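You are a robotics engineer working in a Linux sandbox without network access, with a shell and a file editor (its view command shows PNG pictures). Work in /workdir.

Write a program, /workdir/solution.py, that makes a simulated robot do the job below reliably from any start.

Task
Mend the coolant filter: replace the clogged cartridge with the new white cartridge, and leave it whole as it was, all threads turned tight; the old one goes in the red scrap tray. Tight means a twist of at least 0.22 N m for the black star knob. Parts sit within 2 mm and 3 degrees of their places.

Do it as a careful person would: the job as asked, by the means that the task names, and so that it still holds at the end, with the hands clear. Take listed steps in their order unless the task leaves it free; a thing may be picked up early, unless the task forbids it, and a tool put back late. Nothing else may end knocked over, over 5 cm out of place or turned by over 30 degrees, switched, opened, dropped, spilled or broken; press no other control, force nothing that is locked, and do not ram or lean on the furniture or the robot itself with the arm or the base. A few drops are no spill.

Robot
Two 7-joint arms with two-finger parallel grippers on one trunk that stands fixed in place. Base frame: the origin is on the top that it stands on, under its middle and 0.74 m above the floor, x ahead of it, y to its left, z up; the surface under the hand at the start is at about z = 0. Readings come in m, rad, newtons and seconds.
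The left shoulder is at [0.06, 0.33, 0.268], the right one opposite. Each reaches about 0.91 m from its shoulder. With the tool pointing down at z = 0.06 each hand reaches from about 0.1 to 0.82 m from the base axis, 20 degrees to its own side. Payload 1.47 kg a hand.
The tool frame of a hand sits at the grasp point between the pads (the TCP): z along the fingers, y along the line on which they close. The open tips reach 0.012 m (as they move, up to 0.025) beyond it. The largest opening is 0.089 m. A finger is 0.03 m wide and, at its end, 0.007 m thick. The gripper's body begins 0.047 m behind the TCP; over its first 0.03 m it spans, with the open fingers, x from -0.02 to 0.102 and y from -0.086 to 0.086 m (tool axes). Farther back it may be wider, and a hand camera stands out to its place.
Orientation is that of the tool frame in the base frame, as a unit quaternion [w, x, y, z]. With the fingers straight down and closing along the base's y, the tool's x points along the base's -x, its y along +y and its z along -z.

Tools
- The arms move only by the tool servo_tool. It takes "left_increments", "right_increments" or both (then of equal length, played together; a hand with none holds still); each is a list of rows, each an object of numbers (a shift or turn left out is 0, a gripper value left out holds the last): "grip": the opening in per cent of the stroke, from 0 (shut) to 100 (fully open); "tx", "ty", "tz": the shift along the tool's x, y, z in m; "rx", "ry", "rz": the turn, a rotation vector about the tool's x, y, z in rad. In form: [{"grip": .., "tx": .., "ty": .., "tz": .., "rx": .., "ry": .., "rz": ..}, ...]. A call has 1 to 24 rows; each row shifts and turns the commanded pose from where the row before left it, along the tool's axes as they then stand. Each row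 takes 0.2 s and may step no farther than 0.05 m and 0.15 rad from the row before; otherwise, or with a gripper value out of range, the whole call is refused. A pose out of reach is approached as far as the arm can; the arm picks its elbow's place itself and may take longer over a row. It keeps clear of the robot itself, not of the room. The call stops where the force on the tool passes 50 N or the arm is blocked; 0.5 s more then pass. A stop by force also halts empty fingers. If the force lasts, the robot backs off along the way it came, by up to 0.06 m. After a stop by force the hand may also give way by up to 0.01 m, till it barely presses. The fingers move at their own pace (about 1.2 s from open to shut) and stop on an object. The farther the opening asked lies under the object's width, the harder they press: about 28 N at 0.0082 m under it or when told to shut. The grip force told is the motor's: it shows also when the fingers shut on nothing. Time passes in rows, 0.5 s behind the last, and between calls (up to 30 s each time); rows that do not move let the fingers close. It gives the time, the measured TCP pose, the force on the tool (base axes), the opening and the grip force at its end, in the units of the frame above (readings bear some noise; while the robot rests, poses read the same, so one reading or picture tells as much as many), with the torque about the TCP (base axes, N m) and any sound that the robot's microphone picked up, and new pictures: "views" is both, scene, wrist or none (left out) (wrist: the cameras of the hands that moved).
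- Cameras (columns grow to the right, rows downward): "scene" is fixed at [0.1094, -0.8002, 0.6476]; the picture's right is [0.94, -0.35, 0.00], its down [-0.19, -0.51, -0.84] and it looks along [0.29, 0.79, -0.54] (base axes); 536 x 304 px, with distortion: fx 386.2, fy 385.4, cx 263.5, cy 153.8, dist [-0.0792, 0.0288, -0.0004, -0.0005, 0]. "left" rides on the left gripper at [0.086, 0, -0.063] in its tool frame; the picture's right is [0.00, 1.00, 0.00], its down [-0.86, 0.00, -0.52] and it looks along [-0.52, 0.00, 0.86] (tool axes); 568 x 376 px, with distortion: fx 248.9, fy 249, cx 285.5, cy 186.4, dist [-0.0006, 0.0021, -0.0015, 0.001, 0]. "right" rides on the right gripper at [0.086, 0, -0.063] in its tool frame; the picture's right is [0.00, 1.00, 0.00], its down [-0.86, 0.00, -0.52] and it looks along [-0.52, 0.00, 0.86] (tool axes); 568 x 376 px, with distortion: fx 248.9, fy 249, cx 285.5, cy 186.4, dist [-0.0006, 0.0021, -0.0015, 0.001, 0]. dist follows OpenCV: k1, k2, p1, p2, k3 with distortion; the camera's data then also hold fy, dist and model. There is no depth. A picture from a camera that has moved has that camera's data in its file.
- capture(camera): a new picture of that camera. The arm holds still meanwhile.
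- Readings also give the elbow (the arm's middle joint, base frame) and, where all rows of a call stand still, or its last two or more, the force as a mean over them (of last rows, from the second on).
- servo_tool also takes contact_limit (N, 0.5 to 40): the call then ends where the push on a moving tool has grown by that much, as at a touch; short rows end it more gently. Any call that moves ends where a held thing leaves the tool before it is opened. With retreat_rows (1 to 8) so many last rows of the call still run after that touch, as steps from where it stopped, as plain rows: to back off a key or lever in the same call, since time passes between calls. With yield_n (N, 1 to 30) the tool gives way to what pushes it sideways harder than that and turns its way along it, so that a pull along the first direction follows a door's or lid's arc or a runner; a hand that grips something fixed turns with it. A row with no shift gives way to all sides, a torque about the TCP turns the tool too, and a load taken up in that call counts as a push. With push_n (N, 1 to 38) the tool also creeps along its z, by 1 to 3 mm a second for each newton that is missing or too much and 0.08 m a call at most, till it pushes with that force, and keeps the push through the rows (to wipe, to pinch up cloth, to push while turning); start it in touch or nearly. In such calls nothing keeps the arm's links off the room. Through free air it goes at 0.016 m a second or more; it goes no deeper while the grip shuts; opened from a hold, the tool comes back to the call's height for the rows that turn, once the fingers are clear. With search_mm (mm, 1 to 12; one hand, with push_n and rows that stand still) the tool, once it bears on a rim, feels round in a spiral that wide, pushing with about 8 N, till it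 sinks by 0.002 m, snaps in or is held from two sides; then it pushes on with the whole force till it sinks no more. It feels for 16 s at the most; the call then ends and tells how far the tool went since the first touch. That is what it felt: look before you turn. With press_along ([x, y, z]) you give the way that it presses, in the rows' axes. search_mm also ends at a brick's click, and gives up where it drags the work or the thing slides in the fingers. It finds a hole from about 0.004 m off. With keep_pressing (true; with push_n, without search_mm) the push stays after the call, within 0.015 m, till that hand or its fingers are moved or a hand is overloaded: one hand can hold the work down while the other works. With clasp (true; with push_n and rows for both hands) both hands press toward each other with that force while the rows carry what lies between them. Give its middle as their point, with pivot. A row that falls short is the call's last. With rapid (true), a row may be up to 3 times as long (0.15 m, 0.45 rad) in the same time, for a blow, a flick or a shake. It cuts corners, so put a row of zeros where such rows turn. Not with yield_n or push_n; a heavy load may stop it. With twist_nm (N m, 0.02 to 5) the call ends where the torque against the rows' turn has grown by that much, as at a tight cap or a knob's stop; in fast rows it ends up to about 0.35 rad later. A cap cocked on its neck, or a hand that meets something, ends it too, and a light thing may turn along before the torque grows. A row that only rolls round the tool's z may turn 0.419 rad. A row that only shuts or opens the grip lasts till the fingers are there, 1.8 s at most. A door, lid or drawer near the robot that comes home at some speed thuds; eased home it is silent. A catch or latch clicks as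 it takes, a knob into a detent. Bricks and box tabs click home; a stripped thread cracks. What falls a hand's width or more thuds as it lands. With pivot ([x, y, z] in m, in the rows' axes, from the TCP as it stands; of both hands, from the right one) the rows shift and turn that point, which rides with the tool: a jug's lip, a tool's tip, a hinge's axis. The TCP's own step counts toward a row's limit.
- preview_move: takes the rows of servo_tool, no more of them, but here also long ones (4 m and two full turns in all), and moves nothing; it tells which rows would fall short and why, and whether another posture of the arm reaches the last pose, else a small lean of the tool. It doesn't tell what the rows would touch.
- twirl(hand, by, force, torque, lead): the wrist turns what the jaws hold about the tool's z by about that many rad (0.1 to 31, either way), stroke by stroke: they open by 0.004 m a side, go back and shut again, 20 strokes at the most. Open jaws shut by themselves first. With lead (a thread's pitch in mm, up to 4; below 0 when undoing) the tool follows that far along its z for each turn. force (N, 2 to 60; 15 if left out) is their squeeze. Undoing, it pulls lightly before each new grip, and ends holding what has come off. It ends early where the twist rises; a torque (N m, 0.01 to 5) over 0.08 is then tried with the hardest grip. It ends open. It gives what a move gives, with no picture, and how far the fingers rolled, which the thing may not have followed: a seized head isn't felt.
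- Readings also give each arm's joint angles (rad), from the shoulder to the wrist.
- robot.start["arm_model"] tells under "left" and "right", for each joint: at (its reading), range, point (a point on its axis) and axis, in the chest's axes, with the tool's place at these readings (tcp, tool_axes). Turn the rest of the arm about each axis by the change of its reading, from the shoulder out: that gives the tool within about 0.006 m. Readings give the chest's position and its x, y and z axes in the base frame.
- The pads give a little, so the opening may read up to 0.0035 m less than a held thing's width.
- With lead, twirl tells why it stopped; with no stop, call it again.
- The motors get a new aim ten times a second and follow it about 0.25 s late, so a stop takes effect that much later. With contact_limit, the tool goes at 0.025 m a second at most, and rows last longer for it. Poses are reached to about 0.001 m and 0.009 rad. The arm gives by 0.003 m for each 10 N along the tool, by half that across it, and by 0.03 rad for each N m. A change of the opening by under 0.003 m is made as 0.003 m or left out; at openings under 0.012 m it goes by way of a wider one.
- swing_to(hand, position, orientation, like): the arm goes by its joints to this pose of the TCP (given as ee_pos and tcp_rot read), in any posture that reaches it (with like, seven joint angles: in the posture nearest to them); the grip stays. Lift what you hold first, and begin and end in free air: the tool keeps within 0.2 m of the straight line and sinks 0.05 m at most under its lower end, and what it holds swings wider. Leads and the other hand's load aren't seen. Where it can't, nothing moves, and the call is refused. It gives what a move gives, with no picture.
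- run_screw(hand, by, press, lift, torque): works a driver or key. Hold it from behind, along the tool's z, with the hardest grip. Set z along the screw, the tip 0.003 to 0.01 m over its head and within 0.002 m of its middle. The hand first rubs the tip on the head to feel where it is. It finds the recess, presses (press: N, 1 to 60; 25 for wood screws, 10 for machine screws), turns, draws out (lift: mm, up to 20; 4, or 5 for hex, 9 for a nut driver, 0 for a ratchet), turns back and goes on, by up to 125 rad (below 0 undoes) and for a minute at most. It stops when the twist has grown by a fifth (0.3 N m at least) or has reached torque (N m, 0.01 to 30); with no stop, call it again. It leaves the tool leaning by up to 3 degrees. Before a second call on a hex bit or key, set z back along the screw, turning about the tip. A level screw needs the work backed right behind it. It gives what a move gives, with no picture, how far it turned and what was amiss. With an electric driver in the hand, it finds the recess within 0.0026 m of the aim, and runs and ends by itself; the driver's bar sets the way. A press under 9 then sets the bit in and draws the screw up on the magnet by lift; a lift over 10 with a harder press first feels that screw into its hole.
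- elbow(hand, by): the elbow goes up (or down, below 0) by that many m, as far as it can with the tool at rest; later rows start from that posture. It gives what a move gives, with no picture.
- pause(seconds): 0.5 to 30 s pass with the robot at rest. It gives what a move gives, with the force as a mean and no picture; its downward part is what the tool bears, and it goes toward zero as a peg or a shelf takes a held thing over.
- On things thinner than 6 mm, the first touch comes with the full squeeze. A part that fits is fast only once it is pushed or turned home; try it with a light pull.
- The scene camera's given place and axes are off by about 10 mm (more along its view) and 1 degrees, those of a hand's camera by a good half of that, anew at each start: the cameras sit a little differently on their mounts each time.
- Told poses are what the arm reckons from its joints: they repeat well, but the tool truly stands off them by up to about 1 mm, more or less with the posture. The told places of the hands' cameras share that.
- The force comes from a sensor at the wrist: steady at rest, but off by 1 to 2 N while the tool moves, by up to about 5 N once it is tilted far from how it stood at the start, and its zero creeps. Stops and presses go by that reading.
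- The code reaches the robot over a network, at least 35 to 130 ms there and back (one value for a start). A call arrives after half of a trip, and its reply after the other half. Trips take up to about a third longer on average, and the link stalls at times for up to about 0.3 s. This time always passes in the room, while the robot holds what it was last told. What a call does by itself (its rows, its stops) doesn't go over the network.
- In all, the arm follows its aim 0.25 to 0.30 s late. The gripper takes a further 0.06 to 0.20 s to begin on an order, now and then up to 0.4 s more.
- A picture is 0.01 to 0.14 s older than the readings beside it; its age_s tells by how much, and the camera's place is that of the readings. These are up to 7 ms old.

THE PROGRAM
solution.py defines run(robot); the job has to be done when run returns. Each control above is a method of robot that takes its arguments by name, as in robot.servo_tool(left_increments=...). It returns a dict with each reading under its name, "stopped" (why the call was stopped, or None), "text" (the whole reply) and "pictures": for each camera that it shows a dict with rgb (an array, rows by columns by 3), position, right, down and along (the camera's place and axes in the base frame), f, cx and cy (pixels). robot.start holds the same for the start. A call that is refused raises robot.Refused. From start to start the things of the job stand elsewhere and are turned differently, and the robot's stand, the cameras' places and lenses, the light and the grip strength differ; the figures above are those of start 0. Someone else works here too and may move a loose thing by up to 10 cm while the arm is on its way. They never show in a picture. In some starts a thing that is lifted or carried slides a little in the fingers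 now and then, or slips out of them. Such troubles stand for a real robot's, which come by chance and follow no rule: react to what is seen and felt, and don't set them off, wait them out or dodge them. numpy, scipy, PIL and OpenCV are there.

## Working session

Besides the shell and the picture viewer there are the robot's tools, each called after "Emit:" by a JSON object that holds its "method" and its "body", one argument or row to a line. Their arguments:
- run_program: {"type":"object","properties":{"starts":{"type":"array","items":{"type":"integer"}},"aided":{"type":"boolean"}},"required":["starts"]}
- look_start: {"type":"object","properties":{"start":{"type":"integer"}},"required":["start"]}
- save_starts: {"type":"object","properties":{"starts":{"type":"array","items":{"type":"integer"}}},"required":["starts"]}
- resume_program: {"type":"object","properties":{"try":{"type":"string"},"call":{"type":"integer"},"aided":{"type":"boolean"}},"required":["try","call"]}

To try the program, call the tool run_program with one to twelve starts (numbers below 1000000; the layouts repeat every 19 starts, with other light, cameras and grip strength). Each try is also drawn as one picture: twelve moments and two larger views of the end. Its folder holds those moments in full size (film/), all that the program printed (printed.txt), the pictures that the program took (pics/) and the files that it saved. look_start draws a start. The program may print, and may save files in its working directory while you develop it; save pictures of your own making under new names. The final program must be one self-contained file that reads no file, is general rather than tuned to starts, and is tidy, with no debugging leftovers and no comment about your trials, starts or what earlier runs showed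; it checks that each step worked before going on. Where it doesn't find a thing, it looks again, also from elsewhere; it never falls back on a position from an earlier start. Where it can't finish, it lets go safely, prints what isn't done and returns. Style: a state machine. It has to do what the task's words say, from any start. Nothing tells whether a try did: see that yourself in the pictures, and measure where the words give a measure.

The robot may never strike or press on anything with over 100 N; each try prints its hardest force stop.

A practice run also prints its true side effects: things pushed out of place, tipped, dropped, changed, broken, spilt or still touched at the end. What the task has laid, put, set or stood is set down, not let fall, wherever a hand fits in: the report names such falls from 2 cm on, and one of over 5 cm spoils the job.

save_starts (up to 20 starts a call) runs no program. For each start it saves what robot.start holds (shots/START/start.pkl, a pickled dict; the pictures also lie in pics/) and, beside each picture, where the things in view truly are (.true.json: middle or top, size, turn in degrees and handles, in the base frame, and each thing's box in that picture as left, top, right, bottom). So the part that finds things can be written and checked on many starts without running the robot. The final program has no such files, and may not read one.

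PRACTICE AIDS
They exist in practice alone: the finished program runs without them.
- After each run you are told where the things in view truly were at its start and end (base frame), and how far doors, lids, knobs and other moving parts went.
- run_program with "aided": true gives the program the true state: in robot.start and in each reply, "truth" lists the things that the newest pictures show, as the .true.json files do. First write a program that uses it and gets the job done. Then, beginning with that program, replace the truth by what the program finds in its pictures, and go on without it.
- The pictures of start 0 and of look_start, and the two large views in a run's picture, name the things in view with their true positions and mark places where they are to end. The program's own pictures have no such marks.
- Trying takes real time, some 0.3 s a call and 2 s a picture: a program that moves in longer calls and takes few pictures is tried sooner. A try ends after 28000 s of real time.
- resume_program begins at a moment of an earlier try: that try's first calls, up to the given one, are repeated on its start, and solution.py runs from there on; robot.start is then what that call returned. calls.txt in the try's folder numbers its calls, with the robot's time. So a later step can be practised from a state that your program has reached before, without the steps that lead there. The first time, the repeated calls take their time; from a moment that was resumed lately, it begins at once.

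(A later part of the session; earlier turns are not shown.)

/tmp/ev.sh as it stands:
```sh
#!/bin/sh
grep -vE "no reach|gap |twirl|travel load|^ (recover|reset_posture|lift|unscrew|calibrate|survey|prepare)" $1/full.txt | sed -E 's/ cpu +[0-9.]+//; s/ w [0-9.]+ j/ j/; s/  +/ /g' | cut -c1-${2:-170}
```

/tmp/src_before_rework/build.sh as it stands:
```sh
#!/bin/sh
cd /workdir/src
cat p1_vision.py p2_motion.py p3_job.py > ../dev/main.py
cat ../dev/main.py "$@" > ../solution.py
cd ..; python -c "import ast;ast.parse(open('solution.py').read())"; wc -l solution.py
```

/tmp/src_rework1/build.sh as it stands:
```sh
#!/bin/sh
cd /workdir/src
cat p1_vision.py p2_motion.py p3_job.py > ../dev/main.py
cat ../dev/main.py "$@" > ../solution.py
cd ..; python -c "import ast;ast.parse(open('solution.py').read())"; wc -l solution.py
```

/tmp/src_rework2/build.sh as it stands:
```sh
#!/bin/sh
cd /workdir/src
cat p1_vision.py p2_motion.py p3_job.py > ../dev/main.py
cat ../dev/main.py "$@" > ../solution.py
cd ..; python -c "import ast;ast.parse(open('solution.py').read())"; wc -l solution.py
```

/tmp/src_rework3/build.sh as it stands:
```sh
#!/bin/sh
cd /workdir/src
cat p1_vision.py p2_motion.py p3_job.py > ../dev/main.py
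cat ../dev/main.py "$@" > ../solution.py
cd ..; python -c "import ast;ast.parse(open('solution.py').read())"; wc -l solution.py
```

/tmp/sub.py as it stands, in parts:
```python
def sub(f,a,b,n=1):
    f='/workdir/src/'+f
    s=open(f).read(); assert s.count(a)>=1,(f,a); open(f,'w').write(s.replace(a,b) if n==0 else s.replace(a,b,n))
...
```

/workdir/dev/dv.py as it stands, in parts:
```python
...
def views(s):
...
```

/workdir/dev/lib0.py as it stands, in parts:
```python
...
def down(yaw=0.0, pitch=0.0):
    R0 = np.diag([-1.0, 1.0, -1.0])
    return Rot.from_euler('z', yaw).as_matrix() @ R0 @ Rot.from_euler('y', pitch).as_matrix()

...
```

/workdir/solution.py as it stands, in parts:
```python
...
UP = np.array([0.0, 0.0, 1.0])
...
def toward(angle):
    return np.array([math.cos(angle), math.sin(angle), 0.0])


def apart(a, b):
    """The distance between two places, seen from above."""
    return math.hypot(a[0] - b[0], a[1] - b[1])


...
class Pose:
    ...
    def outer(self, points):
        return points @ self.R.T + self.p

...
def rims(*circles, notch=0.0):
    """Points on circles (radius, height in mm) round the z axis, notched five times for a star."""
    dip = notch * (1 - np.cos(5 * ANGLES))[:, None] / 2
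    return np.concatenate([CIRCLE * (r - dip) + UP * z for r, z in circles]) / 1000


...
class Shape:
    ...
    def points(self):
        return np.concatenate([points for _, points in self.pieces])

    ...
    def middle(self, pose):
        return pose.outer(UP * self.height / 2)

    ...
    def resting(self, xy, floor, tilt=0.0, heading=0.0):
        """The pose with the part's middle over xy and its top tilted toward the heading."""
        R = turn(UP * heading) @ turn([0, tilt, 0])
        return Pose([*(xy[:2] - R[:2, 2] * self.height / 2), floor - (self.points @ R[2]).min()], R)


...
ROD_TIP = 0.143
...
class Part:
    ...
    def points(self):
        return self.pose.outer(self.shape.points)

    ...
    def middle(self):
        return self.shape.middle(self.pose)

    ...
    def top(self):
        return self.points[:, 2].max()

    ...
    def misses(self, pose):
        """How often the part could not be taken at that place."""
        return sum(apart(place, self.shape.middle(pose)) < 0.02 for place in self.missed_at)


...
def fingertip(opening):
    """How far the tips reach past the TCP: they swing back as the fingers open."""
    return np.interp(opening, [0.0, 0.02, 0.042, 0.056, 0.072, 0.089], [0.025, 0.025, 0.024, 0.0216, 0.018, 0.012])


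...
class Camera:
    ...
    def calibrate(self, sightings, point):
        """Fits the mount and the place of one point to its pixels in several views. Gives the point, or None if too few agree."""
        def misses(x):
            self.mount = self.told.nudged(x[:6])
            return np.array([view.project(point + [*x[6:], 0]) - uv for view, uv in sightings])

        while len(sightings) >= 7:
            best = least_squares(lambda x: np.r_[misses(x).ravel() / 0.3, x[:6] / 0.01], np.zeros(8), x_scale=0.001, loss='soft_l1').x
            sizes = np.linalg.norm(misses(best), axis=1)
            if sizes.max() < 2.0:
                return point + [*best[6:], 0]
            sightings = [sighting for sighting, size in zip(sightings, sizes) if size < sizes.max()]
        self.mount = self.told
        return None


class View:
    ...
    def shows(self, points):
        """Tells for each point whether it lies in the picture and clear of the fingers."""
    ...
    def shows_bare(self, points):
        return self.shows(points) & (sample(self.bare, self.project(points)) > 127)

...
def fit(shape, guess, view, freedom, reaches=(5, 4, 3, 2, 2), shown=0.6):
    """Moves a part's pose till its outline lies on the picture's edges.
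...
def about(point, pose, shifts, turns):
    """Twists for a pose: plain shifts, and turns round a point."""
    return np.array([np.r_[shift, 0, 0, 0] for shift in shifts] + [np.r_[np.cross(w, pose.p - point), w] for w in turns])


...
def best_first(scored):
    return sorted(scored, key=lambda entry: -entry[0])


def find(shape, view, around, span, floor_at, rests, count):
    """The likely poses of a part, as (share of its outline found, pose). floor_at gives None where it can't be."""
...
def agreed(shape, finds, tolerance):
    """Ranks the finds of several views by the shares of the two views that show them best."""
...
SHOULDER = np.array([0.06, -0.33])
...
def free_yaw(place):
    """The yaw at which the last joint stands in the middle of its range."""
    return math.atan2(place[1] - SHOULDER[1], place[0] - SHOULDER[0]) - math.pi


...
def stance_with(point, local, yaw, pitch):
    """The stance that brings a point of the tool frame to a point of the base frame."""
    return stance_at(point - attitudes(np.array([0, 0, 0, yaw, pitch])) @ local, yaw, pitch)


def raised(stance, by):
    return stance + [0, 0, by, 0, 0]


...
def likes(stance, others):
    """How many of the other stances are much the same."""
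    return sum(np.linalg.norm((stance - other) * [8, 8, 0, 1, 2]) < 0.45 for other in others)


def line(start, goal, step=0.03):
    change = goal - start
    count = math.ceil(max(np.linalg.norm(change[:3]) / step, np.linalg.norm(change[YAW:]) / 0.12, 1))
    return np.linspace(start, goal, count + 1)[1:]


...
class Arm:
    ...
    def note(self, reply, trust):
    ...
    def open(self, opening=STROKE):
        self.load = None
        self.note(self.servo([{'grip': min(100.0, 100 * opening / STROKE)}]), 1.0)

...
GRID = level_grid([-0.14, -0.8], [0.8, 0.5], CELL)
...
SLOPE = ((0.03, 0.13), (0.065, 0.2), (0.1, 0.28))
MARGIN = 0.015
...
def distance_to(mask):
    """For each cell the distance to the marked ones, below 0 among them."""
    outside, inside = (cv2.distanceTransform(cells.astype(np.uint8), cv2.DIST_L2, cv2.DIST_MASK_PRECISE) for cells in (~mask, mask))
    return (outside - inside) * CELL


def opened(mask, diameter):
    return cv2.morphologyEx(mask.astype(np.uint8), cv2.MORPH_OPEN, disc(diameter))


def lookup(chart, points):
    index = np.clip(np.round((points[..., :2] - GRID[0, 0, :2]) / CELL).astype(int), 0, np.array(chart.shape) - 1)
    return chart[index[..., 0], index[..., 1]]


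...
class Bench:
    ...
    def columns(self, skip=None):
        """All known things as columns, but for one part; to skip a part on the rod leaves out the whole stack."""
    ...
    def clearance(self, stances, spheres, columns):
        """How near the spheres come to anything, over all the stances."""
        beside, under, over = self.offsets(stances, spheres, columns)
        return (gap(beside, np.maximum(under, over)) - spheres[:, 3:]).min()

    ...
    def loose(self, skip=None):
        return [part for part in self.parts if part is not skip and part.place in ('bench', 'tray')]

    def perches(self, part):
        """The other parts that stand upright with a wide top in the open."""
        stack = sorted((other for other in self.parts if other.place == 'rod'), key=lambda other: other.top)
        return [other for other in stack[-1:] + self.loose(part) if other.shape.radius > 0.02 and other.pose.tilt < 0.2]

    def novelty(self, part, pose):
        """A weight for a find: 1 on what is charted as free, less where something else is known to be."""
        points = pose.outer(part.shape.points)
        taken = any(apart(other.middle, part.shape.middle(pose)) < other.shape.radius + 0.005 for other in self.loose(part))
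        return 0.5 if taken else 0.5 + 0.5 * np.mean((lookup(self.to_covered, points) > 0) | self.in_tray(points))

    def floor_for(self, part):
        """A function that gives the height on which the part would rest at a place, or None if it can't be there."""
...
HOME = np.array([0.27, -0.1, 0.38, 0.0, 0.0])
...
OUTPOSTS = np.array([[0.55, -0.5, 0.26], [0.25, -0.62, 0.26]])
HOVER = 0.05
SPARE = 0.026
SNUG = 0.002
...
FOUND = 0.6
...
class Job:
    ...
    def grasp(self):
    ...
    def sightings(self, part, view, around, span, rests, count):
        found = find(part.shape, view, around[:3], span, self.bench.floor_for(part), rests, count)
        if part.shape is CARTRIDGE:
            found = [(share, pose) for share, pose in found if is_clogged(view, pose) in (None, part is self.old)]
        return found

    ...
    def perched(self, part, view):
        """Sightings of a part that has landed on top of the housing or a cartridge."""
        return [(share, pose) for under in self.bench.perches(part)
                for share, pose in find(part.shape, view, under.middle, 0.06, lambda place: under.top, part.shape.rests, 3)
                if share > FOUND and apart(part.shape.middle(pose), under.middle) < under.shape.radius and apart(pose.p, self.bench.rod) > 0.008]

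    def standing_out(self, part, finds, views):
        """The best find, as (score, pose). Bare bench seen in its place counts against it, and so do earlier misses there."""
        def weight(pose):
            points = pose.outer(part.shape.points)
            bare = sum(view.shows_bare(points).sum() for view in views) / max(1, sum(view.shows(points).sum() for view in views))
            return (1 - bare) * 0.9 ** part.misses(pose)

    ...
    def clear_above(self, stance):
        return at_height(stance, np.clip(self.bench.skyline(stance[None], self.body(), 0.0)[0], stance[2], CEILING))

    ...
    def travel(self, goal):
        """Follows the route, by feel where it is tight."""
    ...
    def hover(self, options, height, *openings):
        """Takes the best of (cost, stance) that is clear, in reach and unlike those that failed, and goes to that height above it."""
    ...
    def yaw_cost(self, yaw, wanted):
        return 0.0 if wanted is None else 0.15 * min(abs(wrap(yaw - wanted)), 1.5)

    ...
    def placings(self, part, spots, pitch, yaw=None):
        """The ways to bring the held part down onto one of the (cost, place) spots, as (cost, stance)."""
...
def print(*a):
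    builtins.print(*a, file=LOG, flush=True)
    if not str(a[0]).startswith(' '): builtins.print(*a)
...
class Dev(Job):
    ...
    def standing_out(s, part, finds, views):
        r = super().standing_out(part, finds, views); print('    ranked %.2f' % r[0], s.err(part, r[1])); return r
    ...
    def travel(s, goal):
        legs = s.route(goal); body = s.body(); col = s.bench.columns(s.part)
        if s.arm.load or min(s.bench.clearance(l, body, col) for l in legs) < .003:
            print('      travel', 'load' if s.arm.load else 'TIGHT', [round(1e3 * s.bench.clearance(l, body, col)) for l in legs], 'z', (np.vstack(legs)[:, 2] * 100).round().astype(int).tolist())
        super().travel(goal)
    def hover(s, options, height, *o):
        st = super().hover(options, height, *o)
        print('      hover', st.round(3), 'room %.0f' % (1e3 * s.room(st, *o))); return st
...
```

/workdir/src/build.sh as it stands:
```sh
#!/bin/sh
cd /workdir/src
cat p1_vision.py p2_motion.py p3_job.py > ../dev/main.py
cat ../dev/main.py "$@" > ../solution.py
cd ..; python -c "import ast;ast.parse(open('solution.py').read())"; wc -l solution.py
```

```bash
cd /workdir/runs; for r in 032_start236 032_start238; do /tmp/ev.sh $r 150 | grep -E "PLANT|ranked|: " ; done; echo; /tmp/ev.sh 032_start240 170 | grep -vE "^ (locate|grasp|search)|hover" | head -110
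```

```text
 ranked 1.91 [ 0.2 -0.198 0.032] tilt 0.0 err [0.1, -0.3, -0.0] true tilt 0
 PLANT star knob [0.277, -0.05, 0.143] 0
 ranked 1.61 [ 0.277 -0.05 0.142] tilt 0.0 err [-0.1, -0.4, -1.1] true tilt 0
 PLANT retainer [0.303, -0.473, 0.1] 0
 ranked 1.95 [ 0.302 -0.472 0.099] tilt 0.0 err [-0.5, 0.6, -0.9] true tilt 0
 PLANT clogged cartridge [0.299, -0.456, 0.121] 0
 ranked 1.62 [ 0.299 -0.456 0.12 ] tilt 0.0 err [-0.2, 0.5, -0.6] true tilt 0
 PLANT new cartridge [0.303, -0.451, 0.121] 0
 ranked 1.87 [ 0.303 -0.451 0.12 ] tilt 0.0 err [0.4, 0.3, -0.6] true tilt 0
 PLANT retainer [0.309, -0.456, 0.1] 0
 ranked 1.95 [ 0.309 -0.455 0.099] tilt 0.0 err [0.2, 0.6, -0.9] true tilt 0
 PLANT star knob [0.255, -0.068, 0.143] 0
 ranked 1.54 [ 0.255 -0.068 0.142] tilt 0.0 err [-0.2, 0.3, -1.1] true tilt 0
Done: the new cartridge is in, the knob is tight and the clogged cartridge is in the tray.
 ranked 1.90 [ 0.117 -0.022 0.032] tilt 0.0 err [-1.1, -1.2, -0.0] true tilt 0
 PLANT star knob [0.143, -0.143, 0.143] 0
 ranked 1.65 [ 0.143 -0.143 0.142] tilt 0.0 err [-0.2, 0.4, -1.1] true tilt 0
 PLANT retainer [0.259, -0.514, 0.1] 0
 ranked 1.97 [ 0.258 -0.514 0.099] tilt 0.0 err [-0.7, 0.2, -0.9] true tilt 0
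retainer: it slipped out of the fingers
 ranked 1.96 [ 0.494 -0.478 0.011] tilt 0.0 err [-1.2, 1.3, -0.3] true tilt 0
 PLANT clogged cartridge [0.263, -0.529, 0.121] 0
 ranked 1.64 [ 0.262 -0.528 0.12 ] tilt 0.0 err [-0.6, 0.6, -0.6] true tilt 0
 PLANT new cartridge [0.271, -0.522, 0.121] 0
 ranked 1.69 [ 0.271 -0.521 0.12 ] tilt 0.0 err [0.1, 1.2, -0.6] true tilt 0
 PLANT retainer [0.268, -0.528, 0.1] 0
 ranked 1.97 [ 0.267 -0.527 0.099] tilt 0.0 err [-1.3, 1.1, -0.9] true tilt 0
 PLANT star knob [0.157, -0.132, 0.143] 0
 ranked 1.68 [ 0.156 -0.132 0.142] tilt 0.0 err [-0.5, -0.5, -1.1] true tilt 0
Done: the new cartridge is in, the knob is tight and the clogged cartridge is in the tray.

 ranked 1.92 [ 0.339 -0.105 0.032] tilt 0.0 err [-0.1, -0.4, -0.0] true tilt 0
 rod [0.2599 0.0001 0. ] [-0.1, 0.1] mount [-0.0023 0.0033 0.0039 0.0063 -0.0021 -0.0011] tray [0.325 0.26 0. ] [0.323, 0.259, 0.018] new bench [ 0.339 -0.105 0.032] tilt
 take_stock star knob t 95 [ 0.258 0.003 0.189 -0.108 0.001] j [1.0, -0.2, 0.0, 2.4, 0.0, 1.0, -2.0]
 on_rod #20 [0.26 0. 0.142] tilt 0.0 err [-0.1, 0.0, -0.6] true tilt 0 over seat -0.0
 regauge #21 True slide [0.0, 0.0, 0.0] [0.26 0. 0.169] tilt 0.3 err [0.2, 0.4, -0.9] true tilt 0 over seat 26.7
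 PLANT star knob [0.272, -0.012, 0.143] 0
 plant star knob t 313 [ 0.273 -0.013 0.25 0.004 0.002] j [0.8, -0.3, 0.2, 2.3, 0.1, 1.2, -2.2]
 ranked 1.64 [ 0.271 -0.012 0.142] tilt 0.0 err [-0.8, 0.2, -1.1] true tilt 0
 spot #26 [ 0.272 -0.013 0.142] tilt 0.0 err [-0.0, -0.8, -1.1] true tilt 0 share 0.79
 regauge #28 True slide [0.0, 0.0, 0.0] [ 0.272 -0.013 0.166] tilt 0.0 err [0.4, -0.8, -0.9] true tilt 0 over seat 23.6
 spot #29 [ 0.32 -0.239 0.011] tilt 0.0 err [-0.4, 0.2, -0.6] true tilt 0 share 0.79
 set_down star knob t 381 [ 0.32 -0.24 0.081 -0.94 -0.001] j [0.5, -0.4, -0.2, 2.9, -0.2, 0.6, -1.7]
 on_rod #30 [0.26 0. 0.086] tilt 0.0 err [0.0, 0.2, -0.8] true tilt 0 over seat 0.0
housing: it slipped out of the fingers
 on_rod #31 [0.26 0.003 0.1 ] tilt 9.2 err [-0.3, 0.3, -0.8] true tilt 9 over seat 14.5
 on_rod #32 [0.26 0.003 0.1 ] tilt 9.1 err [0.4, 0.2, -1.0] true tilt 9 over seat 14.4
 regauge #33 False slide [0.0, 0.0, 0.0] [0.261 0.003 0.201] tilt 9.0 err [0.9, -3.2, 0.2] true tilt 1 over seat 115.5
 spot #34 [0.18 0.164 0.044] tilt 0.0 err [0.1, -0.2, -0.8] true tilt 0 share 0.93
 set_down housing t 424 [ 0.179 0.164 0.128 0.313 -0.012] j [1.1, 0.2, 0.2, 2.0, -0.1, 0.9, -2.1]
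 on_rod #35 [ 0.26 -0. 0.111] tilt 0.0 err [-0.2, -0.3, -0.9] true tilt 0 over seat -0.6
 regauge #36 True slide [0.0, 0.0, 0.0] [ 0.26 -0. 0.169] tilt 0.3 err [-0.2, -0.3, -0.0] true tilt 0 over seat 57.3
 PLANT retainer [0.174, 0.168, 0.1] 0
 plant retainer t 451 [0.174 0.167 0.25 0. 0.003] j [1.1, 0.1, 0.2, 1.8, -0.0, 1.2, -1.8]
 ranked 1.96 [0.174 0.168 0.099] tilt 0.0 err [-0.2, -0.3, -0.9] true tilt 0
 spot #41 [0.174 0.168 0.099] tilt 0.0 err [-0.0, -0.5, -0.9] true tilt 0 share 0.94
 regauge #43 True slide [0.0, 0.0, 0.0] [0.174 0.168 0.124] tilt 0.0 err [0.9, -0.0, -0.3] true tilt 0 over seat 12.0
 spot #44 [ 0.401 -0.339 0.011] tilt 0.0 err [-0.5, -0.2, -0.3] true tilt 0 share 0.96
 set_down retainer t 507 [ 0.401 -0.34 0.086 -1.253 0.002] j [0.3, -0.2, -0.3, 2.7, -0.1, 0.6, -1.9]
 on_rod #45 [ 0.26 -0. 0.073] tilt 0.0 err [-0.1, -0.2, -0.7] true tilt 0 over seat -0.7
clogged cartridge: it slipped out of the fingers
 on_rod #46 [0.26 0. 0.074] tilt 0.0 err [-0.1, 0.1, -0.3] true tilt 0 over seat -0.3
clogged cartridge: it slipped out of the fingers
 on_rod #47 [0.26 0. 0.074] tilt 0.0 err [-0.0, 0.0, -0.0] true tilt 0 over seat -0.0
 regauge #48 True slide [0.0, 0.0, 0.0] [ 0.26 -0.001 0.189] tilt 0.0 err [-0.1, 0.3, -0.5] true tilt 0 over seat 115.5
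 PLANT clogged cartridge [0.184, 0.163, 0.121] 0
 plant clogged cartridge t 564 [ 0.184 0.163 0.25 0.002 -0. ] j [0.9, 0.1, 0.4, 1.8, -0.1, 1.2, -1.8]
 ranked 1.65 [0.184 0.163 0.12 ] tilt 0.0 err [0.2, 0.4, -0.6] true tilt 0
 spot #53 [0.184 0.163 0.12 ] tilt 0.0 err [0.3, 0.4, -0.6] true tilt 0 share 0.81
 regauge #55 True slide [0.0, 0.0, 0.0] [0.185 0.164 0.144] tilt 0.0 err [0.6, -0.5, -0.7] true tilt 0 over seat 70.3
 tray #56 [0.325 0.26 0. ] [0.323, 0.259, 0.018]
 spot #57 [0.324 0.26 0.036] tilt 0.0 err [-0.5, -0.3, 0.0] true tilt 0 share 0.80
 tray #58 [0.325 0.26 0. ] [0.323, 0.259, 0.018]
 discard clogged cartridge t 630 [ 0.325 0.259 0.22 -0.004 0.002] j [0.9, 0.7, 0.4, 1.2, -0.3, 1.4, -1.9]
 spot #59 [ 0.339 -0.105 0.032] tilt 0.0 err [-0.1, -0.3, -0.0] true tilt 0 share 0.92
 regauge #61 True slide [0.0, 0.0, 0.0] [ 0.339 -0.105 0.057] tilt 0.0 err [-0.4, -0.2, 0.1] true tilt 0 over seat -16.9
 PLANT new cartridge [0.18, 0.162, 0.121] 0
 plant new cartridge t 660 [ 0.18 0.161 0.25 -0.315 -0.002] j [0.7, 0.1, 0.6, 1.9, -0.1, 1.2, -1.4]
 ranked 1.91 [0.18 0.162 0.12 ] tilt 0.0 err [-0.2, -0.2, -0.6] true tilt 0
 spot #66 [0.18 0.162 0.12 ] tilt 0.0 err [0.4, -0.3, -0.6] true tilt 0 share 0.88
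 regauge #68 True slide [0.0, 0.0, 0.0] [0.18 0.162 0.145] tilt 0.1 err [0.4, -0.5, -0.5] true tilt 0 over seat 71.5
 regauge #69 True slide [0.1, -0.0, -0.7] [0.26 0.001 0.195] tilt 0.3 err [-0.4, 0.2, 0.2] true tilt 0 over seat 121.2
 insert new cartridge t 738 [ 0.26 0. 0.107 -0. 0.002] j [0.9, -0.1, 0.1, 2.5, 0.0, 0.7, -2.1]
 on_rod #70 [0.26 0. 0.074] tilt 0.0 err [-0.2, 0.2, -0.4] true tilt 0 over seat -0.4
 check_seat new cartridge t 741 [ 0.26 0. 0.157 -0. 0.002] j [0.9, -0.2, 0.1, 2.4, 0.0, 0.9, -2.1]
 spot #71 [ 0.4 -0.339 0.011] tilt 0.0 err [-0.7, -0.4, -0.3] true tilt 0 share 0.97
 regauge #73 True slide [0.0, 0.0, 0.0] [ 0.401 -0.339 0.036] tilt 0.0 err [-0.1, 0.4, 0.1] true tilt 0 over seat -75.6
 plant retainer t 762 [ 0.384 -0.052 0.063 -1.264 -0.005] j [0.7, 0.2, 0.0, 2.4, -0.0, 0.6, -1.2]
retainer: it slipped out of the fingers
 ranked 1.92 [ 0.403 -0.096 0.011] tilt 0.0 err [-0.1, 0.8, -0.3] true tilt 0
 spot #77 [ 0.403 -0.097 0.011] tilt 0.0 err [0.2, 0.3, -0.3] true tilt 0 share 0.96
 regauge #79 True slide [0.0, 0.0, 0.0] [ 0.403 -0.097 0.035] tilt 0.0 err [0.4, 0.3, -0.2] true tilt 0 over seat -76.9
 regauge #80 True slide [-0.1, 0.0, 0.1] [0.26 0.001 0.173] tilt 0.6 err [0.2, -0.4, -0.0] true tilt 0 over seat 61.3
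 insert retainer t 824 [ 0.26 0.001 0.137 0.002 -0.004] j [0.6, -0.2, 0.4, 2.5, 0.1, 0.8, -2.2]
 on_rod #81 [0.26 0.001 0.112] tilt 0.0 err [-0.2, -0.5, -0.4] true tilt 0 over seat -0.1
 check_seat retainer t 827 [ 0.26 0. 0.187 0.002 -0.004] j [0.6, -0.3, 0.4, 2.4, 0.1, 1.0, -2.2]
 spot #82 [0.18 0.164 0.044] tilt 0.0 err [0.2, -0.0, -0.8] true tilt 0 share 0.94
 regauge #84 True slide [0.0, 0.0, 0.0] [0.181 0.165 0.069] tilt 0.1 err [0.7, 0.6, -0.4] true tilt 0 over seat -17.6
 insert housing t 848 [ 0.233 0.078 0.217 0.144 -0.002] j [0.6, -0.1, 0.5, 2.2, 0.1, 1.1, -2.2]
housing: it slipped out of the fingers
 ranked 1.81 [0.207 0.127 0.044] tilt 0.0 err [0.0, -0.4, -0.8] true tilt 0
 spot #88 [0.207 0.127 0.044] tilt 0.0 err [0.1, -0.2, -0.8] true tilt 0 share 0.94
 regauge #90 True slide [0.0, 0.0, 0.0] [0.207 0.127 0.069] tilt 0.0 err [0.2, -0.2, -0.7] true tilt 0 over seat -16.9
 regauge #91 True slide [0.3, -0.1, -0.1] [0.26 0.001 0.208] tilt 0.8 err [-0.3, -0.3, -0.4] true tilt 1 over seat 121.4
 insert housing t 912 [ 0.261 0. 0.12 -0.002 -0.004] j [0.6, -0.1, 0.5, 2.5, 0.1, 0.8, -2.2]
 on_rod #92 [0.26 0. 0.086] tilt 0.0 err [-0.0, 0.1, -0.5] true tilt 0 over seat 0.3
 check_seat housing t 915 [ 0.26 0. 0.17 -0.002 -0.004] j [0.6, -0.2, 0.4, 2.4, 0.1, 0.9, -2.2]
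 spot #93 [ 0.32 -0.239 0.011] tilt 0.0 err [-0.1, 0.1, -0.6] true tilt 0 share 0.81
 regauge #95 True slide [0.0, 0.0, 0.0] [ 0.32 -0.238 0.036] tilt 0.0 err [0.3, 0.7, 0.4] true tilt 0 over seat -106.1
 PLANT star knob [0.262, 0.018, 0.143] 0
 plant star knob t 945 [ 0.262 0.017 0.25 -0.925 0.001] j [0.4, -0.3, 0.5, 2.2, 0.2, 1.2, -1.3]
 ranked 1.66 [0.262 0.018 0.142] tilt 0.0 err [-0.2, 0.3, -1.1] true tilt 0
 spot #100 [0.262 0.018 0.142] tilt 0.0 err [-0.2, -0.1, -1.1] true tilt 0 share 0.79
 regauge #102 True slide [0.0, 0.0, 0.0] [0.263 0.017 0.167] tilt 0.0 err [-0.2, -1.1, -0.7] true tilt 0 over seat 24.8
 regauge #103 True slide [-0.0, 0.0, -0.3] [0.26 0. 0.174] tilt 0.6 err [0.8, 0.4, -0.7] true tilt 0 over seat 31.9
 regauge #104 True slide [0.1, -0.1, -0.6] [0.261 0. 0.15 ] tilt 1.3 err [0.8, 0.2, -0.3] true tilt 0 over seat 7.3
 insert star knob t 1044 [ 0.26 0. 0.169 0.038 -0.016] j [0.6, -0.2, 0.4, 2.4, 0.1, 0.9, -2.2]
 tighten star knob t 1205 [ 0.26 0. 0.212 -4.248 -0.014] j [0.3, -0.3, 0.6, 2.4, 0.2, 1.1, 1.9]
 on_rod #105 [0.26 0. 0.143] tilt 0.0 err [-0.1, 0.1, 0.6] true tilt 0 over seat 0.2
 check_knob star knob t 1234 [ 0.259 0. 0.211 -0.182 -0.005] j [0.8, -0.3, 0.2, 2.4, 0.0, 1.0, -2.0]
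Done: the new cartridge is in, the knob is tight and the clogged cartridge is in the tray.
 finish t 1236 [ 0.259 0. 0.38 -0.182 -0.005] j [0.8, -0.3, 0.2, 1.9, 0.0, 1.5, -2.0]
```

```bash
cd /workdir; src/build.sh; python -m pyflakes solution.py 2>&1 | head; awk 'length>130{print FILENAME":"NR": "length}' solution.py | wc -l; awk 'length>120' solution.py | wc -l; awk 'length>130{print NR": "$0}' solution.py; python - <<'E'
import ast,re
src=open('/workdir/solution.py').read()
t=ast.parse(src)
names=set()
for n in ast.walk(t):
    if isinstance(n,(ast.FunctionDef,ast.ClassDef)): names.add(n.name)
for n in t.body:
    if isinstance(n,ast.Assign):
        for x in ast.walk(n.targets[0]):
            if isinstance(x,ast.Name): names.add(x.id)
    if isinstance(n,(ast.Import,ast.ImportFrom)):
        for a in n.names: names.add(a.asname or a.name)
print([n for n in names if len(re.findall(r'\b'+n+r'\b',src))<2])
E
```

```text
1594 solution.py
python3.13: No module named pyflakes
18
44
269:             best = least_squares(lambda x: np.r_[misses(x).ravel() / 0.3, x[:6] / 0.01], np.zeros(8), x_scale=0.001, loss='soft_l1').x
621:     """For a part that leans by skew in the level hand: the most upright rest that the wrist can give it, and the pitch for that."""
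658:     return 15 * max(0.18 - reach, reach - 0.6, 0) + 3 * max(abs(roll) - 2.5, 0) + 0.03 * abs(roll + 2.0) + 2.5 * max(bend - 0.4, 0)
790:     outside, inside = (cv2.distanceTransform(cells.astype(np.uint8), cv2.DIST_L2, cv2.DIST_MASK_PRECISE) for cells in (~mask, mask))
825:         """What is not seen to be bare bench is in the way. Narrow things count as low; the wide leaflet rises away from its front edge."""
836:         self.layers = [distance_to(opened(covered, 0.025) > 0)] + [distance_to(tall & lookup(tall, GRID - depth * back)) for depth, _ in SLOPE]
848:                 columns += [[*self.rod[:2], part.shape.radius, 0.0, part.seat + part.shape.height] for part in self.parts if part.place == 'rod']
865:         beside = [np.hypot(x - columns[:, 0], y - columns[:, 1]) - columns[:, 2]] + [lookup(layer, middles) for layer in self.layers]
912:             return sum(self.clearance(step[None], body, columns) - max(abs(apart(step, SHOULDER) - 0.43) - 0.2, 0) for step in steps)
1026:         for roll, ahead, side, height in ((1.3, 0.0, 0.0, 0.11), (1.3, 0.0, 0.0, 0.04), (-0.4, 0.03, 0.05, 0.04), (-0.4, 0.03, -0.05, 0.04),
1027:                                           (-2.0, 0.03, -0.05, 0.04), (-2.0, 0.03, 0.05, 0.04), (-2.0, 0.0, 0.0, 0.11), (-2.0, 0.0, 0.0, 0.035)):
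1162:         """Stands the part on a free spot, as upright as the wrist allows. If it has to lie, the wrist gets room to lean toward its top."""
1354:                 if share > FOUND and apart(part.shape.middle(pose), under.middle) < under.shape.radius and apart(pose.p, self.bench.rod) > 0.008]
1363:         return best_first([(0.0, None)] + [(score * weight(pose), pose) for score, pose in agreed(part.shape, finds, 0.012)[:100]])[0]
1398:         """Measures how the part sits in the fingers, and notes it if it has slid or swung by that much. Tells whether it was seen."""
1455:         """Legs that lead to a stance: up, across with the wrist nearly upright, and down. A load is carried no higher than it has to be."""
1485:         """Takes the best of (cost, stance) that is clear, in reach and unlike those that failed, and goes to that height above it."""
1487:         scored = [(-cost - self.crowding(stance, *openings) - strain(stance) - 0.7 * likes(stance, self.tried), stance) for cost, stance in options]
['__matmul__']
```

```bash
cd /workdir; cp solution.py /tmp/before_wrap.py; for f in src/p1_vision.py src/p2_motion.py src/p3_job.py; do awk -v f=$f 'length>120{print f":"NR": "$0}' $f; done
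```

```text
src/p1_vision.py:148:     [('dark', rims((9.1, 0), (9.1, 12))), ('dark', rims((16.5, 11.2), (18.3, 13), (18.3, 21.1), (16.5, 22.9), notch=4))],
src/p1_vision.py:164:     [('dark', rims((20.9, 0), (20.9, 4.6))), (None, rims((20, 4.6), (20, 59.4))), ('dark', rims((20.9, 59.4), (20.9, 64)))],
src/p1_vision.py:260:         self.grey = np.median(np.concatenate([view.picture['rgb'][40:230, 150:420].reshape(-1, 3) for view in views]), 0)
src/p1_vision.py:263:         """Fits the mount and the place of one point to its pixels in several views. Gives the point, or None if too few agree."""
src/p1_vision.py:269:             best = least_squares(lambda x: np.r_[misses(x).ravel() / 0.3, x[:6] / 0.01], np.zeros(8), x_scale=0.001, loss='soft_l1').x
src/p1_vision.py:442:     return np.array([np.r_[shift, 0, 0, 0] for shift in shifts] + [np.r_[np.cross(w, pose.p - point), w] for w in turns])
src/p1_vision.py:463:         return cv2.GaussianBlur(value * seen, (0, 0), width / cell) / (cv2.GaussianBlur(seen, (0, 0), width / cell) + 1e-3)
src/p2_motion.py:45:     """For a part that leans by skew in the level hand: the most upright rest that the wrist can give it, and the pitch for that."""
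src/p2_motion.py:82:     return 15 * max(0.18 - reach, reach - 0.6, 0) + 3 * max(abs(roll) - 2.5, 0) + 0.03 * abs(roll + 2.0) + 2.5 * max(bend - 0.4, 0)
src/p2_motion.py:184:         self.note(self.robot.swing_to(hand=self.side, position=stance[:3].tolist(), orientation=[w, x, y, z], like=like), 1.0)
src/p2_motion.py:203:     + [[x, 0, 0.03, 0.075, 0.11] for x in (-0.08, -0.04, 0.02, 0.04)] + [[0.055, y, 0.015, 0.075, 0.11] for y in (-0.015, 0.015)]
src/p2_motion.py:214:     outside, inside = (cv2.distanceTransform(cells.astype(np.uint8), cv2.DIST_L2, cv2.DIST_MASK_PRECISE) for cells in (~mask, mask))
src/p2_motion.py:249:         """What is not seen to be bare bench is in the way. Narrow things count as low; the wide leaflet rises away from its front edge."""
src/p2_motion.py:250:         bare = sum(view.shows_bare(GRID) for view in views) >= np.clip(sum(view.shows(GRID) for view in views) // 2, 1, 2)
src/p2_motion.py:260:         self.layers = [distance_to(opened(covered, 0.025) > 0)] + [distance_to(tall & lookup(tall, GRID - depth * back)) for depth, _ in SLOPE]
src/p2_motion.py:272:                 columns += [[*self.rod[:2], part.shape.radius, 0.0, part.seat + part.shape.height] for part in self.parts if part.place == 'rod']
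src/p2_motion.py:277:             columns.append([*part.middle[:2], np.linalg.norm((part.points - part.middle)[:, :2], axis=1).max(), 0.0, part.top])
src/p2_motion.py:282:         nearest = reduce(np.minimum, (np.hypot(points[..., 0] - x, points[..., 1] - y) - r for x, y, r, _, _ in self.columns()))
src/p2_motion.py:289:         beside = [np.hypot(x - columns[:, 0], y - columns[:, 1]) - columns[:, 2]] + [lookup(layer, middles) for layer in self.layers]
src/p2_motion.py:315:         taken = any(apart(other.middle, part.shape.middle(pose)) < other.shape.radius + 0.005 for other in self.loose(part))
src/p2_motion.py:336:             return sum(self.clearance(step[None], body, columns) - max(abs(apart(step, SHOULDER) - 0.43) - 0.2, 0) for step in steps)
src/p3_job.py:100:         for roll, ahead, side, height in ((1.3, 0.0, 0.0, 0.11), (1.3, 0.0, 0.0, 0.04), (-0.4, 0.03, 0.05, 0.04), (-0.4, 0.03, -0.05, 0.04),
src/p3_job.py:101:                                           (-2.0, 0.03, -0.05, 0.04), (-2.0, 0.03, 0.05, 0.04), (-2.0, 0.0, 0.0, 0.11), (-2.0, 0.0, 0.0, 0.035)):
src/p3_job.py:102:             self.travel(self.clear_above(stance_with(top, [ahead, side, height], free_yaw(top) - roll - 0.1 * self.tries, 0.0)))
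src/p3_job.py:119:         score, new.pose = self.standing_out(new, [self.sightings(new, view, HOME, 0.45, rests, 8) for view in views], views)
src/p3_job.py:183:             options += [(0.5 * askew + pitch, stance_with(behind, [-0.015 * bool(pitch), 0, fingertip(arm.width)], yaw, pitch))
src/p3_job.py:236:         """Stands the part on a free spot, as upright as the wrist allows. If it has to lie, the wrist gets room to lean toward its top."""
src/p3_job.py:279:         stance = self.hover(self.placings(part, [(0.0, rod + (ROD_TIP + MARGIN + 0.005) * UP)], 0.0, part.seat_yaw), 0.0)
src/p3_job.py:372:         print('Not done: ' + ', '.join(f'{part.name} {places[goal]}' for part, goal in self.steps) + ', knob tightened.')
src/p3_job.py:392:         station = np.r_[SHOULDER - np.clip(apart(station, SHOULDER), 0.26, 0.58) * toward(free_yaw(station))[:2], station[2]]
src/p3_job.py:427:                 for share, pose in find(part.shape, view, under.middle, 0.06, lambda place: under.top, part.shape.rests, 3)
src/p3_job.py:428:                 if share > FOUND and apart(part.shape.middle(pose), under.middle) < under.shape.radius and apart(pose.p, self.bench.rod) > 0.008]
src/p3_job.py:431:         """The best find, as (score, pose). Bare bench seen in its place counts against it, and so do earlier misses there."""
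src/p3_job.py:434:             bare = sum(view.shows_bare(points).sum() for view in views) / max(1, sum(view.shows(points).sum() for view in views))
src/p3_job.py:437:         return best_first([(0.0, None)] + [(score * weight(pose), pose) for score, pose in agreed(part.shape, finds, 0.012)[:100]])[0]
src/p3_job.py:472:         """Measures how the part sits in the fingers, and notes it if it has slid or swung by that much. Tells whether it was seen."""
src/p3_job.py:482:             freedom = about(pads, guess, axes * [[0.0003 * play], [0.0007], [0.004]], axes * [[0.005], [0.02 * play], [0.2]])
src/p3_job.py:529:         """Legs that lead to a stance: up, across with the wrist nearly upright, and down. A load is carried no higher than it has to be."""
src/p3_job.py:559:         """Takes the best of (cost, stance) that is clear, in reach and unlike those that failed, and goes to that height above it."""
src/p3_job.py:561:         scored = [(-cost - self.crowding(stance, *openings) - strain(stance) - 0.7 * likes(stance, self.tried), stance) for cost, stance in options]
src/p3_job.py:576:         """The ways to take a part as it rests, as (cost, stance). They cost more the more the part must be regrasped."""
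src/p3_job.py:609:         return [(cost + self.yaw_cost(option, yaw), stance_with(place + (middle @ R[2] - lowest) * UP, middle, option, pitch))
src/p3_job.py:627:         rooms = [self.bench.clearance(line(raised(start, 0.03) + shift, raised(start, 0.12) + shift, 0.015), body, columns)
src/p3_job.py:643:         part.place, part.pose = 'bench', part.shape.resting(middle, self.bench.floor_for(part)(middle) or 0.0, rest, heading)
```

```bash
cd /workdir; cp -r src /tmp/src_rework4; python - <<'E'
exec(open('/tmp/sub.py').read())
sub(V, """    [('dark', rims((9.1, 0), (9.1, 12))), ('dark', rims((16.5, 11.2), (18.3, 13), (18.3, 21.1), (16.5, 22.9), notch=4))],
""", """    [('dark', rims((9.1, 0), (9.1, 12))),
     ('dark', rims((16.5, 11.2), (18.3, 13), (18.3, 21.1), (16.5, 22.9), notch=4))],
""")
sub(V, """(None, rims((20, 4.6), (20, 59.4))), ('dark', rims((20.9, 59.4), (20.9, 64)))],
""", """(None, rims((20, 4.6), (20, 59.4))),
     ('dark', rims((20.9, 59.4), (20.9, 64)))],
""")
sub(V, """        self.grey = np.median(np.concatenate([view.picture['rgb'][40:230, 150:420].reshape(-1, 3) for view in views]), 0)
""", """        middles = [view.picture['rgb'][40:230, 150:420].reshape(-1, 3) for view in views]
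        self.grey = np.median(np.concatenate(middles), 0)
""")
sub(V, '''"""Fits the mount and the place of one point to its pixels in several views. Gives the point, or None if too few agree."""''',
 '''"""Fits the mount and a point to its pixels in several views. Gives the point, or None if too few agree."""''')
sub(V, """        while len(sightings) >= 7:
            best = least_squares(lambda x: np.r_[misses(x).ravel() / 0.3, x[:6] / 0.01], np.zeros(8), x_scale=0.001, loss='soft_l1').x
""", """        def residuals(x):
            return np.r_[misses(x).ravel() / 0.3, x[:6] / 0.01]

        while len(sightings) >= 7:
            best = least_squares(residuals, np.zeros(8), x_scale=0.001, loss='soft_l1').x
""")
sub(V, """    return np.array([np.r_[shift, 0, 0, 0] for shift in shifts] + [np.r_[np.cross(w, pose.p - point), w] for w in turns])
""", """    return np.array([np.r_[shift, 0, 0, 0] for shift in shifts]
                    + [np.r_[np.cross(spin, pose.p - point), spin] for spin in turns])
""")
sub(V, """        return cv2.GaussianBlur(value * seen, (0, 0), width / cell) / (cv2.GaussianBlur(seen, (0, 0), width / cell) + 1e-3)
""", """        total, weight = (cv2.GaussianBlur(layer, (0, 0), width / cell) for layer in (value * seen, seen))
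        return total / (weight + 1e-3)
""")
sub(M, '''"""For a part that leans by skew in the level hand: the most upright rest that the wrist can give it, and the pitch for that."""''',
 '''"""The most upright rest that the wrist can give a part that leans by skew in the hand, and the pitch for it."""''')
sub(M, """    return 15 * max(0.18 - reach, reach - 0.6, 0) + 3 * max(abs(roll) - 2.5, 0) + 0.03 * abs(roll + 2.0) + 2.5 * max(bend - 0.4, 0)
""", """    return (15 * max(0.18 - reach, reach - 0.6, 0) + 3 * max(abs(roll) - 2.5, 0) + 0.03 * abs(roll + 2.0)
            + 2.5 * max(bend - 0.4, 0))
""")
sub(M, """        self.note(self.robot.swing_to(hand=self.side, position=stance[:3].tolist(), orientation=[w, x, y, z], like=like), 1.0)
""", """        reply = self.robot.swing_to(hand=self.side, position=stance[:3].tolist(), orientation=[w, x, y, z], like=like)
        self.note(reply, 1.0)
""")
sub(M, """for x in (-0.08, -0.04, 0.02, 0.04)] + [[0.055""", """for x in (-0.08, -0.04, 0.02, 0.04)]
    + [[0.055""")
sub(M, """cv2.DIST_MASK_PRECISE) for cells in (~mask, mask))""", """cv2.DIST_MASK_PRECISE)
                       for cells in (~mask, mask))""")
sub(M, '''"""What is not seen to be bare bench is in the way. Narrow things count as low; the wide leaflet rises away from its front edge."""
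        bare = sum(view.shows_bare(GRID) for view in views) >= np.clip(sum(view.shows(GRID) for view in views) // 2, 1, 2)
''', '''"""Charts all that is not seen to be bare bench as being in the way.

        Narrow things count as low; the wide leaflet rises away from its front edge.
        """
        seen = sum(view.shows(GRID) for view in views)
        bare = sum(view.shows_bare(GRID) for view in views) >= np.clip(seen // 2, 1, 2)
''')
sub(M, """        self.layers = [distance_to(opened(covered, 0.025) > 0)] + [distance_to(tall & lookup(tall, GRID - depth * back)) for depth, _ in SLOPE]
""", """        self.layers = [distance_to(opened(covered, 0.025) > 0)]
        self.layers += [distance_to(tall & lookup(tall, GRID - depth * back)) for depth, _ in SLOPE]
""")
sub(M, """part.seat + part.shape.height] for part in self.parts if part.place == 'rod']""", """part.seat + part.shape.height]
                            for part in self.parts if part.place == 'rod']""")
sub(M, """            columns.append([*part.middle[:2], np.linalg.norm((part.points - part.middle)[:, :2], axis=1).max(), 0.0, part.top])
""", """            spread = np.linalg.norm((part.points - part.middle)[:, :2], axis=1).max()
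            columns.append([*part.middle[:2], spread, 0.0, part.top])
""")
sub(M, """        nearest = reduce(np.minimum, (np.hypot(points[..., 0] - x, points[..., 1] - y) - r for x, y, r, _, _ in self.columns()))
""", """        distances = (np.hypot(points[..., 0] - x, points[..., 1] - y) - radius for x, y, radius, _, _ in self.columns())
        nearest = reduce(np.minimum, distances)
""")
sub(M, """- columns[:, 2]] + [lookup(layer, middles) for layer in self.layers]
""", """- columns[:, 2]]
        beside += [lookup(layer, middles) for layer in self.layers]
""")
sub(M, """        points = pose.outer(part.shape.points)
        taken = any(apart(other.middle, part.shape.middle(pose)) < other.shape.radius + 0.005 for other in self.loose(part))
""", """        points, middle = pose.outer(part.shape.points), part.shape.middle(pose)
        taken = any(apart(other.middle, middle) < other.shape.radius + 0.005 for other in self.loose(part))
""")
sub(M, """max(abs(apart(step, SHOULDER) - 0.43) - 0.2, 0) for step in steps)""", """max(abs(apart(step, SHOULDER) - 0.43) - 0.2, 0)
                       for step in steps)""")
sub(J, """        for roll, ahead, side, height in ((1.3, 0.0, 0.0, 0.11), (1.3, 0.0, 0.0, 0.04), (-0.4, 0.03, 0.05, 0.04), (-0.4, 0.03, -0.05, 0.04),
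                                          (-2.0, 0.03, -0.05, 0.04), (-2.0, 0.03, 0.05, 0.04), (-2.0, 0.0, 0.0, 0.11), (-2.0, 0.0, 0.0, 0.035)):
            self.travel(self.clear_above(stance_with(top, [ahead, side, height], free_yaw(top) - roll - 0.1 * self.tries, 0.0)))
""", """        for roll, local in CLOSEUPS:
            self.travel(self.clear_above(stance_with(top, local, free_yaw(top) - roll - 0.1 * self.tries, 0.0)))
""")
sub(J, """HOVER = 0.05
""", """
# The views for calibration: the roll of the last joint, and where the knob's top lies in the tool frame.
CLOSEUPS = [(1.3, [0.0, 0.0, 0.11]), (1.3, [0.0, 0.0, 0.04]), (-0.4, [0.03, 0.05, 0.04]), (-0.4, [0.03, -0.05, 0.04]),
            (-2.0, [0.03, -0.05, 0.04]), (-2.0, [0.03, 0.05, 0.04]), (-2.0, [0.0, 0.0, 0.11]),
            (-2.0, [0.0, 0.0, 0.035])]

HOVER = 0.05
""")
sub(J, """        score, new.pose = self.standing_out(new, [self.sightings(new, view, HOME, 0.45, rests, 8) for view in views], views)
""", """        finds = [self.sightings(new, view, HOME, 0.45, rests, 8) for view in views]
        score, new.pose = self.standing_out(new, finds, views)
""")
sub(J, """            options += [(0.5 * askew + pitch, stance_with(behind, [-0.015 * bool(pitch), 0, fingertip(arm.width)], yaw, pitch))
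                        for pitch in (0.0, 0.4, 0.8)]
""", """            for pitch in (0.0, 0.4, 0.8):
                tip = [-0.015 * bool(pitch), 0, fingertip(arm.width)]
                options.append((0.5 * askew + pitch, stance_with(behind, tip, yaw, pitch)))
""")
sub(J, '''"""Stands the part on a free spot, as upright as the wrist allows. If it has to lie, the wrist gets room to lean toward its top."""''',
'''"""Stands the part on a free spot, as upright as the wrist allows.

        If it has to lie, the spot leaves the wrist room to lean toward the part's top at the next grasp.
        """''')
sub(J, """        stance = self.hover(self.placings(part, [(0.0, rod + (ROD_TIP + MARGIN + 0.005) * UP)], 0.0, part.seat_yaw), 0.0)
""", """        over_rod = rod + (ROD_TIP + MARGIN + 0.005) * UP
        stance = self.hover(self.placings(part, [(0.0, over_rod)], 0.0, part.seat_yaw), 0.0)
""")
sub(J, """        print('Not done: ' + ', '.join(f'{part.name} {places[goal]}' for part, goal in self.steps) + ', knob tightened.')
""", """        left = ', '.join(f'{part.name} {places[goal]}' for part, goal in self.steps)
        print(f'Not done: {left}, knob tightened.')
""")
sub(J, """        station = np.r_[SHOULDER - np.clip(apart(station, SHOULDER), 0.26, 0.58) * toward(free_yaw(station))[:2], station[2]]
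""", """        reach = np.clip(apart(station, SHOULDER), 0.26, 0.58)
        station = np.r_[SHOULDER - reach * toward(free_yaw(station))[:2], station[2]]
""")
sub(J, """        return [(share, pose) for under in self.bench.perches(part)
                for share, pose in find(part.shape, view, under.middle, 0.06, lambda place: under.top, part.shape.rests, 3)
                if share > FOUND and apart(part.shape.middle(pose), under.middle) < under.shape.radius and apart(pose.p, self.bench.rod) > 0.008]
""", """        shape, found = part.shape, []
        for under in self.bench.perches(part):
            near = find(shape, view, under.middle, 0.06, lambda place: under.top, shape.rests, 3)
            found += [entry for entry in near if apart(shape.middle(entry[1]), under.middle) < under.shape.radius]
        return [(share, pose) for share, pose in found if share > FOUND and apart(pose.p, self.bench.rod) > 0.008]
""")
sub(J, '''"""The best find, as (score, pose). Bare bench seen in its place counts against it, and so do earlier misses there."""''',
'''"""The best find, as (score, pose). Bare bench seen in its place counts against it, and so do misses there."""''')
sub(J, """            bare = sum(view.shows_bare(points).sum() for view in views) / max(1, sum(view.shows(points).sum() for view in views))
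""", """            seen = sum(view.shows(points).sum() for view in views)
            bare = sum(view.shows_bare(points).sum() for view in views) / max(1, seen)
""")
sub(J, """        return best_first([(0.0, None)] + [(score * weight(pose), pose) for score, pose in agreed(part.shape, finds, 0.012)[:100]])[0]
""", """        ranked = agreed(part.shape, finds, 0.012)[:100]
        return best_first([(0.0, None)] + [(score * weight(pose), pose) for score, pose in ranked])[0]
""")
sub(J, '''"""Measures how the part sits in the fingers, and notes it if it has slid or swung by that much. Tells whether it was seen."""''',
'''"""Measures how the part sits in the fingers, noting a change of at least that much. Tells if it was seen."""''')
sub(J, """            freedom = about(pads, guess, axes * [[0.0003 * play], [0.0007], [0.004]], axes * [[0.005], [0.02 * play], [0.2]])
            return fit(shape, guess, view, freedom, (8, 5, 3, 2, 2), 0.3)
""", """            shifts, turns = axes * [[0.0003 * play], [0.0007], [0.004]], axes * [[0.005], [0.02 * play], [0.2]]
            return fit(shape, guess, view, about(pads, guess, shifts, turns), (8, 5, 3, 2, 2), 0.3)
""")
sub(J, '''"""Legs that lead to a stance: up, across with the wrist nearly upright, and down. A load is carried no higher than it has to be."""''',
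'''"""Legs that lead to a stance: up, across with the wrist nearly upright, and down. A load is carried low."""''')
sub(J, '''"""Takes the best of (cost, stance) that is clear, in reach and unlike those that failed, and goes to that height above it."""''',
'''"""Goes to that height over the best (cost, stance) that is clear, in reach and unlike those that failed."""''')
sub(J, """0.7 * likes(stance, self.tried), stance) for cost, stance in options]""", """0.7 * likes(stance, self.tried), stance)
                  for cost, stance in options]""")
sub(J, '''"""The ways to take a part as it rests, as (cost, stance). They cost more the more the part must be regrasped."""''',
'''"""The ways to take a part as it rests, as (cost, stance). Those that call for a regrasp cost more."""''')
sub(J, """        return [(cost + self.yaw_cost(option, yaw), stance_with(place + (middle @ R[2] - lowest) * UP, middle, option, pitch))
""", """        up = (middle @ R[2] - lowest) * UP
        return [(cost + self.yaw_cost(option, yaw), stance_with(place + up, middle, option, pitch))
""")
sub(J, """        rooms = [self.bench.clearance(line(raised(start, 0.03) + shift, raised(start, 0.12) + shift, 0.015), body, columns)
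                 for shift in shifts]
""", """        way_up = line(raised(start, 0.03), raised(start, 0.12), 0.015)
        rooms = [self.bench.clearance(way_up + shift, body, columns) for shift in shifts]
""")
sub(J, """        part.place, part.pose = 'bench', part.shape.resting(middle, self.bench.floor_for(part)(middle) or 0.0, rest, heading)
""", """        floor = self.bench.floor_for(part)(middle) or 0.0
        part.place, part.pose = 'bench', part.shape.resting(middle, floor, rest, heading)
""")
E
src/build.sh; awk 'length>120{print NR": "$0}' solution.py; diff /tmp/before_wrap.py solution.py | grep -c '^[<>]'; cd dev; python smoke.py | tail -12; python w2.py 030_start217 | head -3
```

```text
1636 solution.py
140
star knob 0 grasp pitch 0.0 release 0.0 -> rest 0 0 hover cpu 0.1
star knob 51 grasp pitch 0.26 release 0.89 -> rest 0 0 hover cpu 0.0
star knob 90 grasp pitch 0.26 release 1.13 -> rest 0 0 hover cpu 0.0
star knob 180 grasp pitch -0.5 release 1.07 -> rest 90 90 hover cpu 0.2
housing 0 grasp pitch 0.0 release 0.0 -> rest 0 0 hover cpu 0.1
housing 90 grasp pitch 0.26 release 0.0 -> rest 90 90 hover cpu 0.0
housing 180 grasp pitch -0.5 release 1.07 -> rest 90 90 hover cpu 0.2
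retainer 0 grasp pitch 0.0 release 0.0 -> rest 0 0 hover cpu 0.1
retainer 121 grasp pitch 0.26 release 1.13 -> rest 0 0 hover cpu 0.0
retainer 180 grasp pitch 0.0 release 1.03 -> rest 121 121 hover cpu 0.2
clogged cartridge 0 grasp pitch 0.0 release 0.0 -> rest 0 0 hover cpu 0.1
clogged cartridge 90 grasp pitch 0.0 release 1.13 -> rest 0 0 hover cpu 0.0
030_start217 49
  0.97 104 new cartridge [ 0.292 -0.455  0.11 ] 90 [0.292, -0.455, 0.11] 90 0.22
  0.96 182 new cartridge [ 0.292 -0.456  0.109] 91 [0.292, -0.455, 0.11] 90 0.34
```

```bash
cd /workdir; cp solution.py /tmp/solution_v2.py; src/build.sh dbg.py x_drop.py
```

```text
1754 solution.py
```

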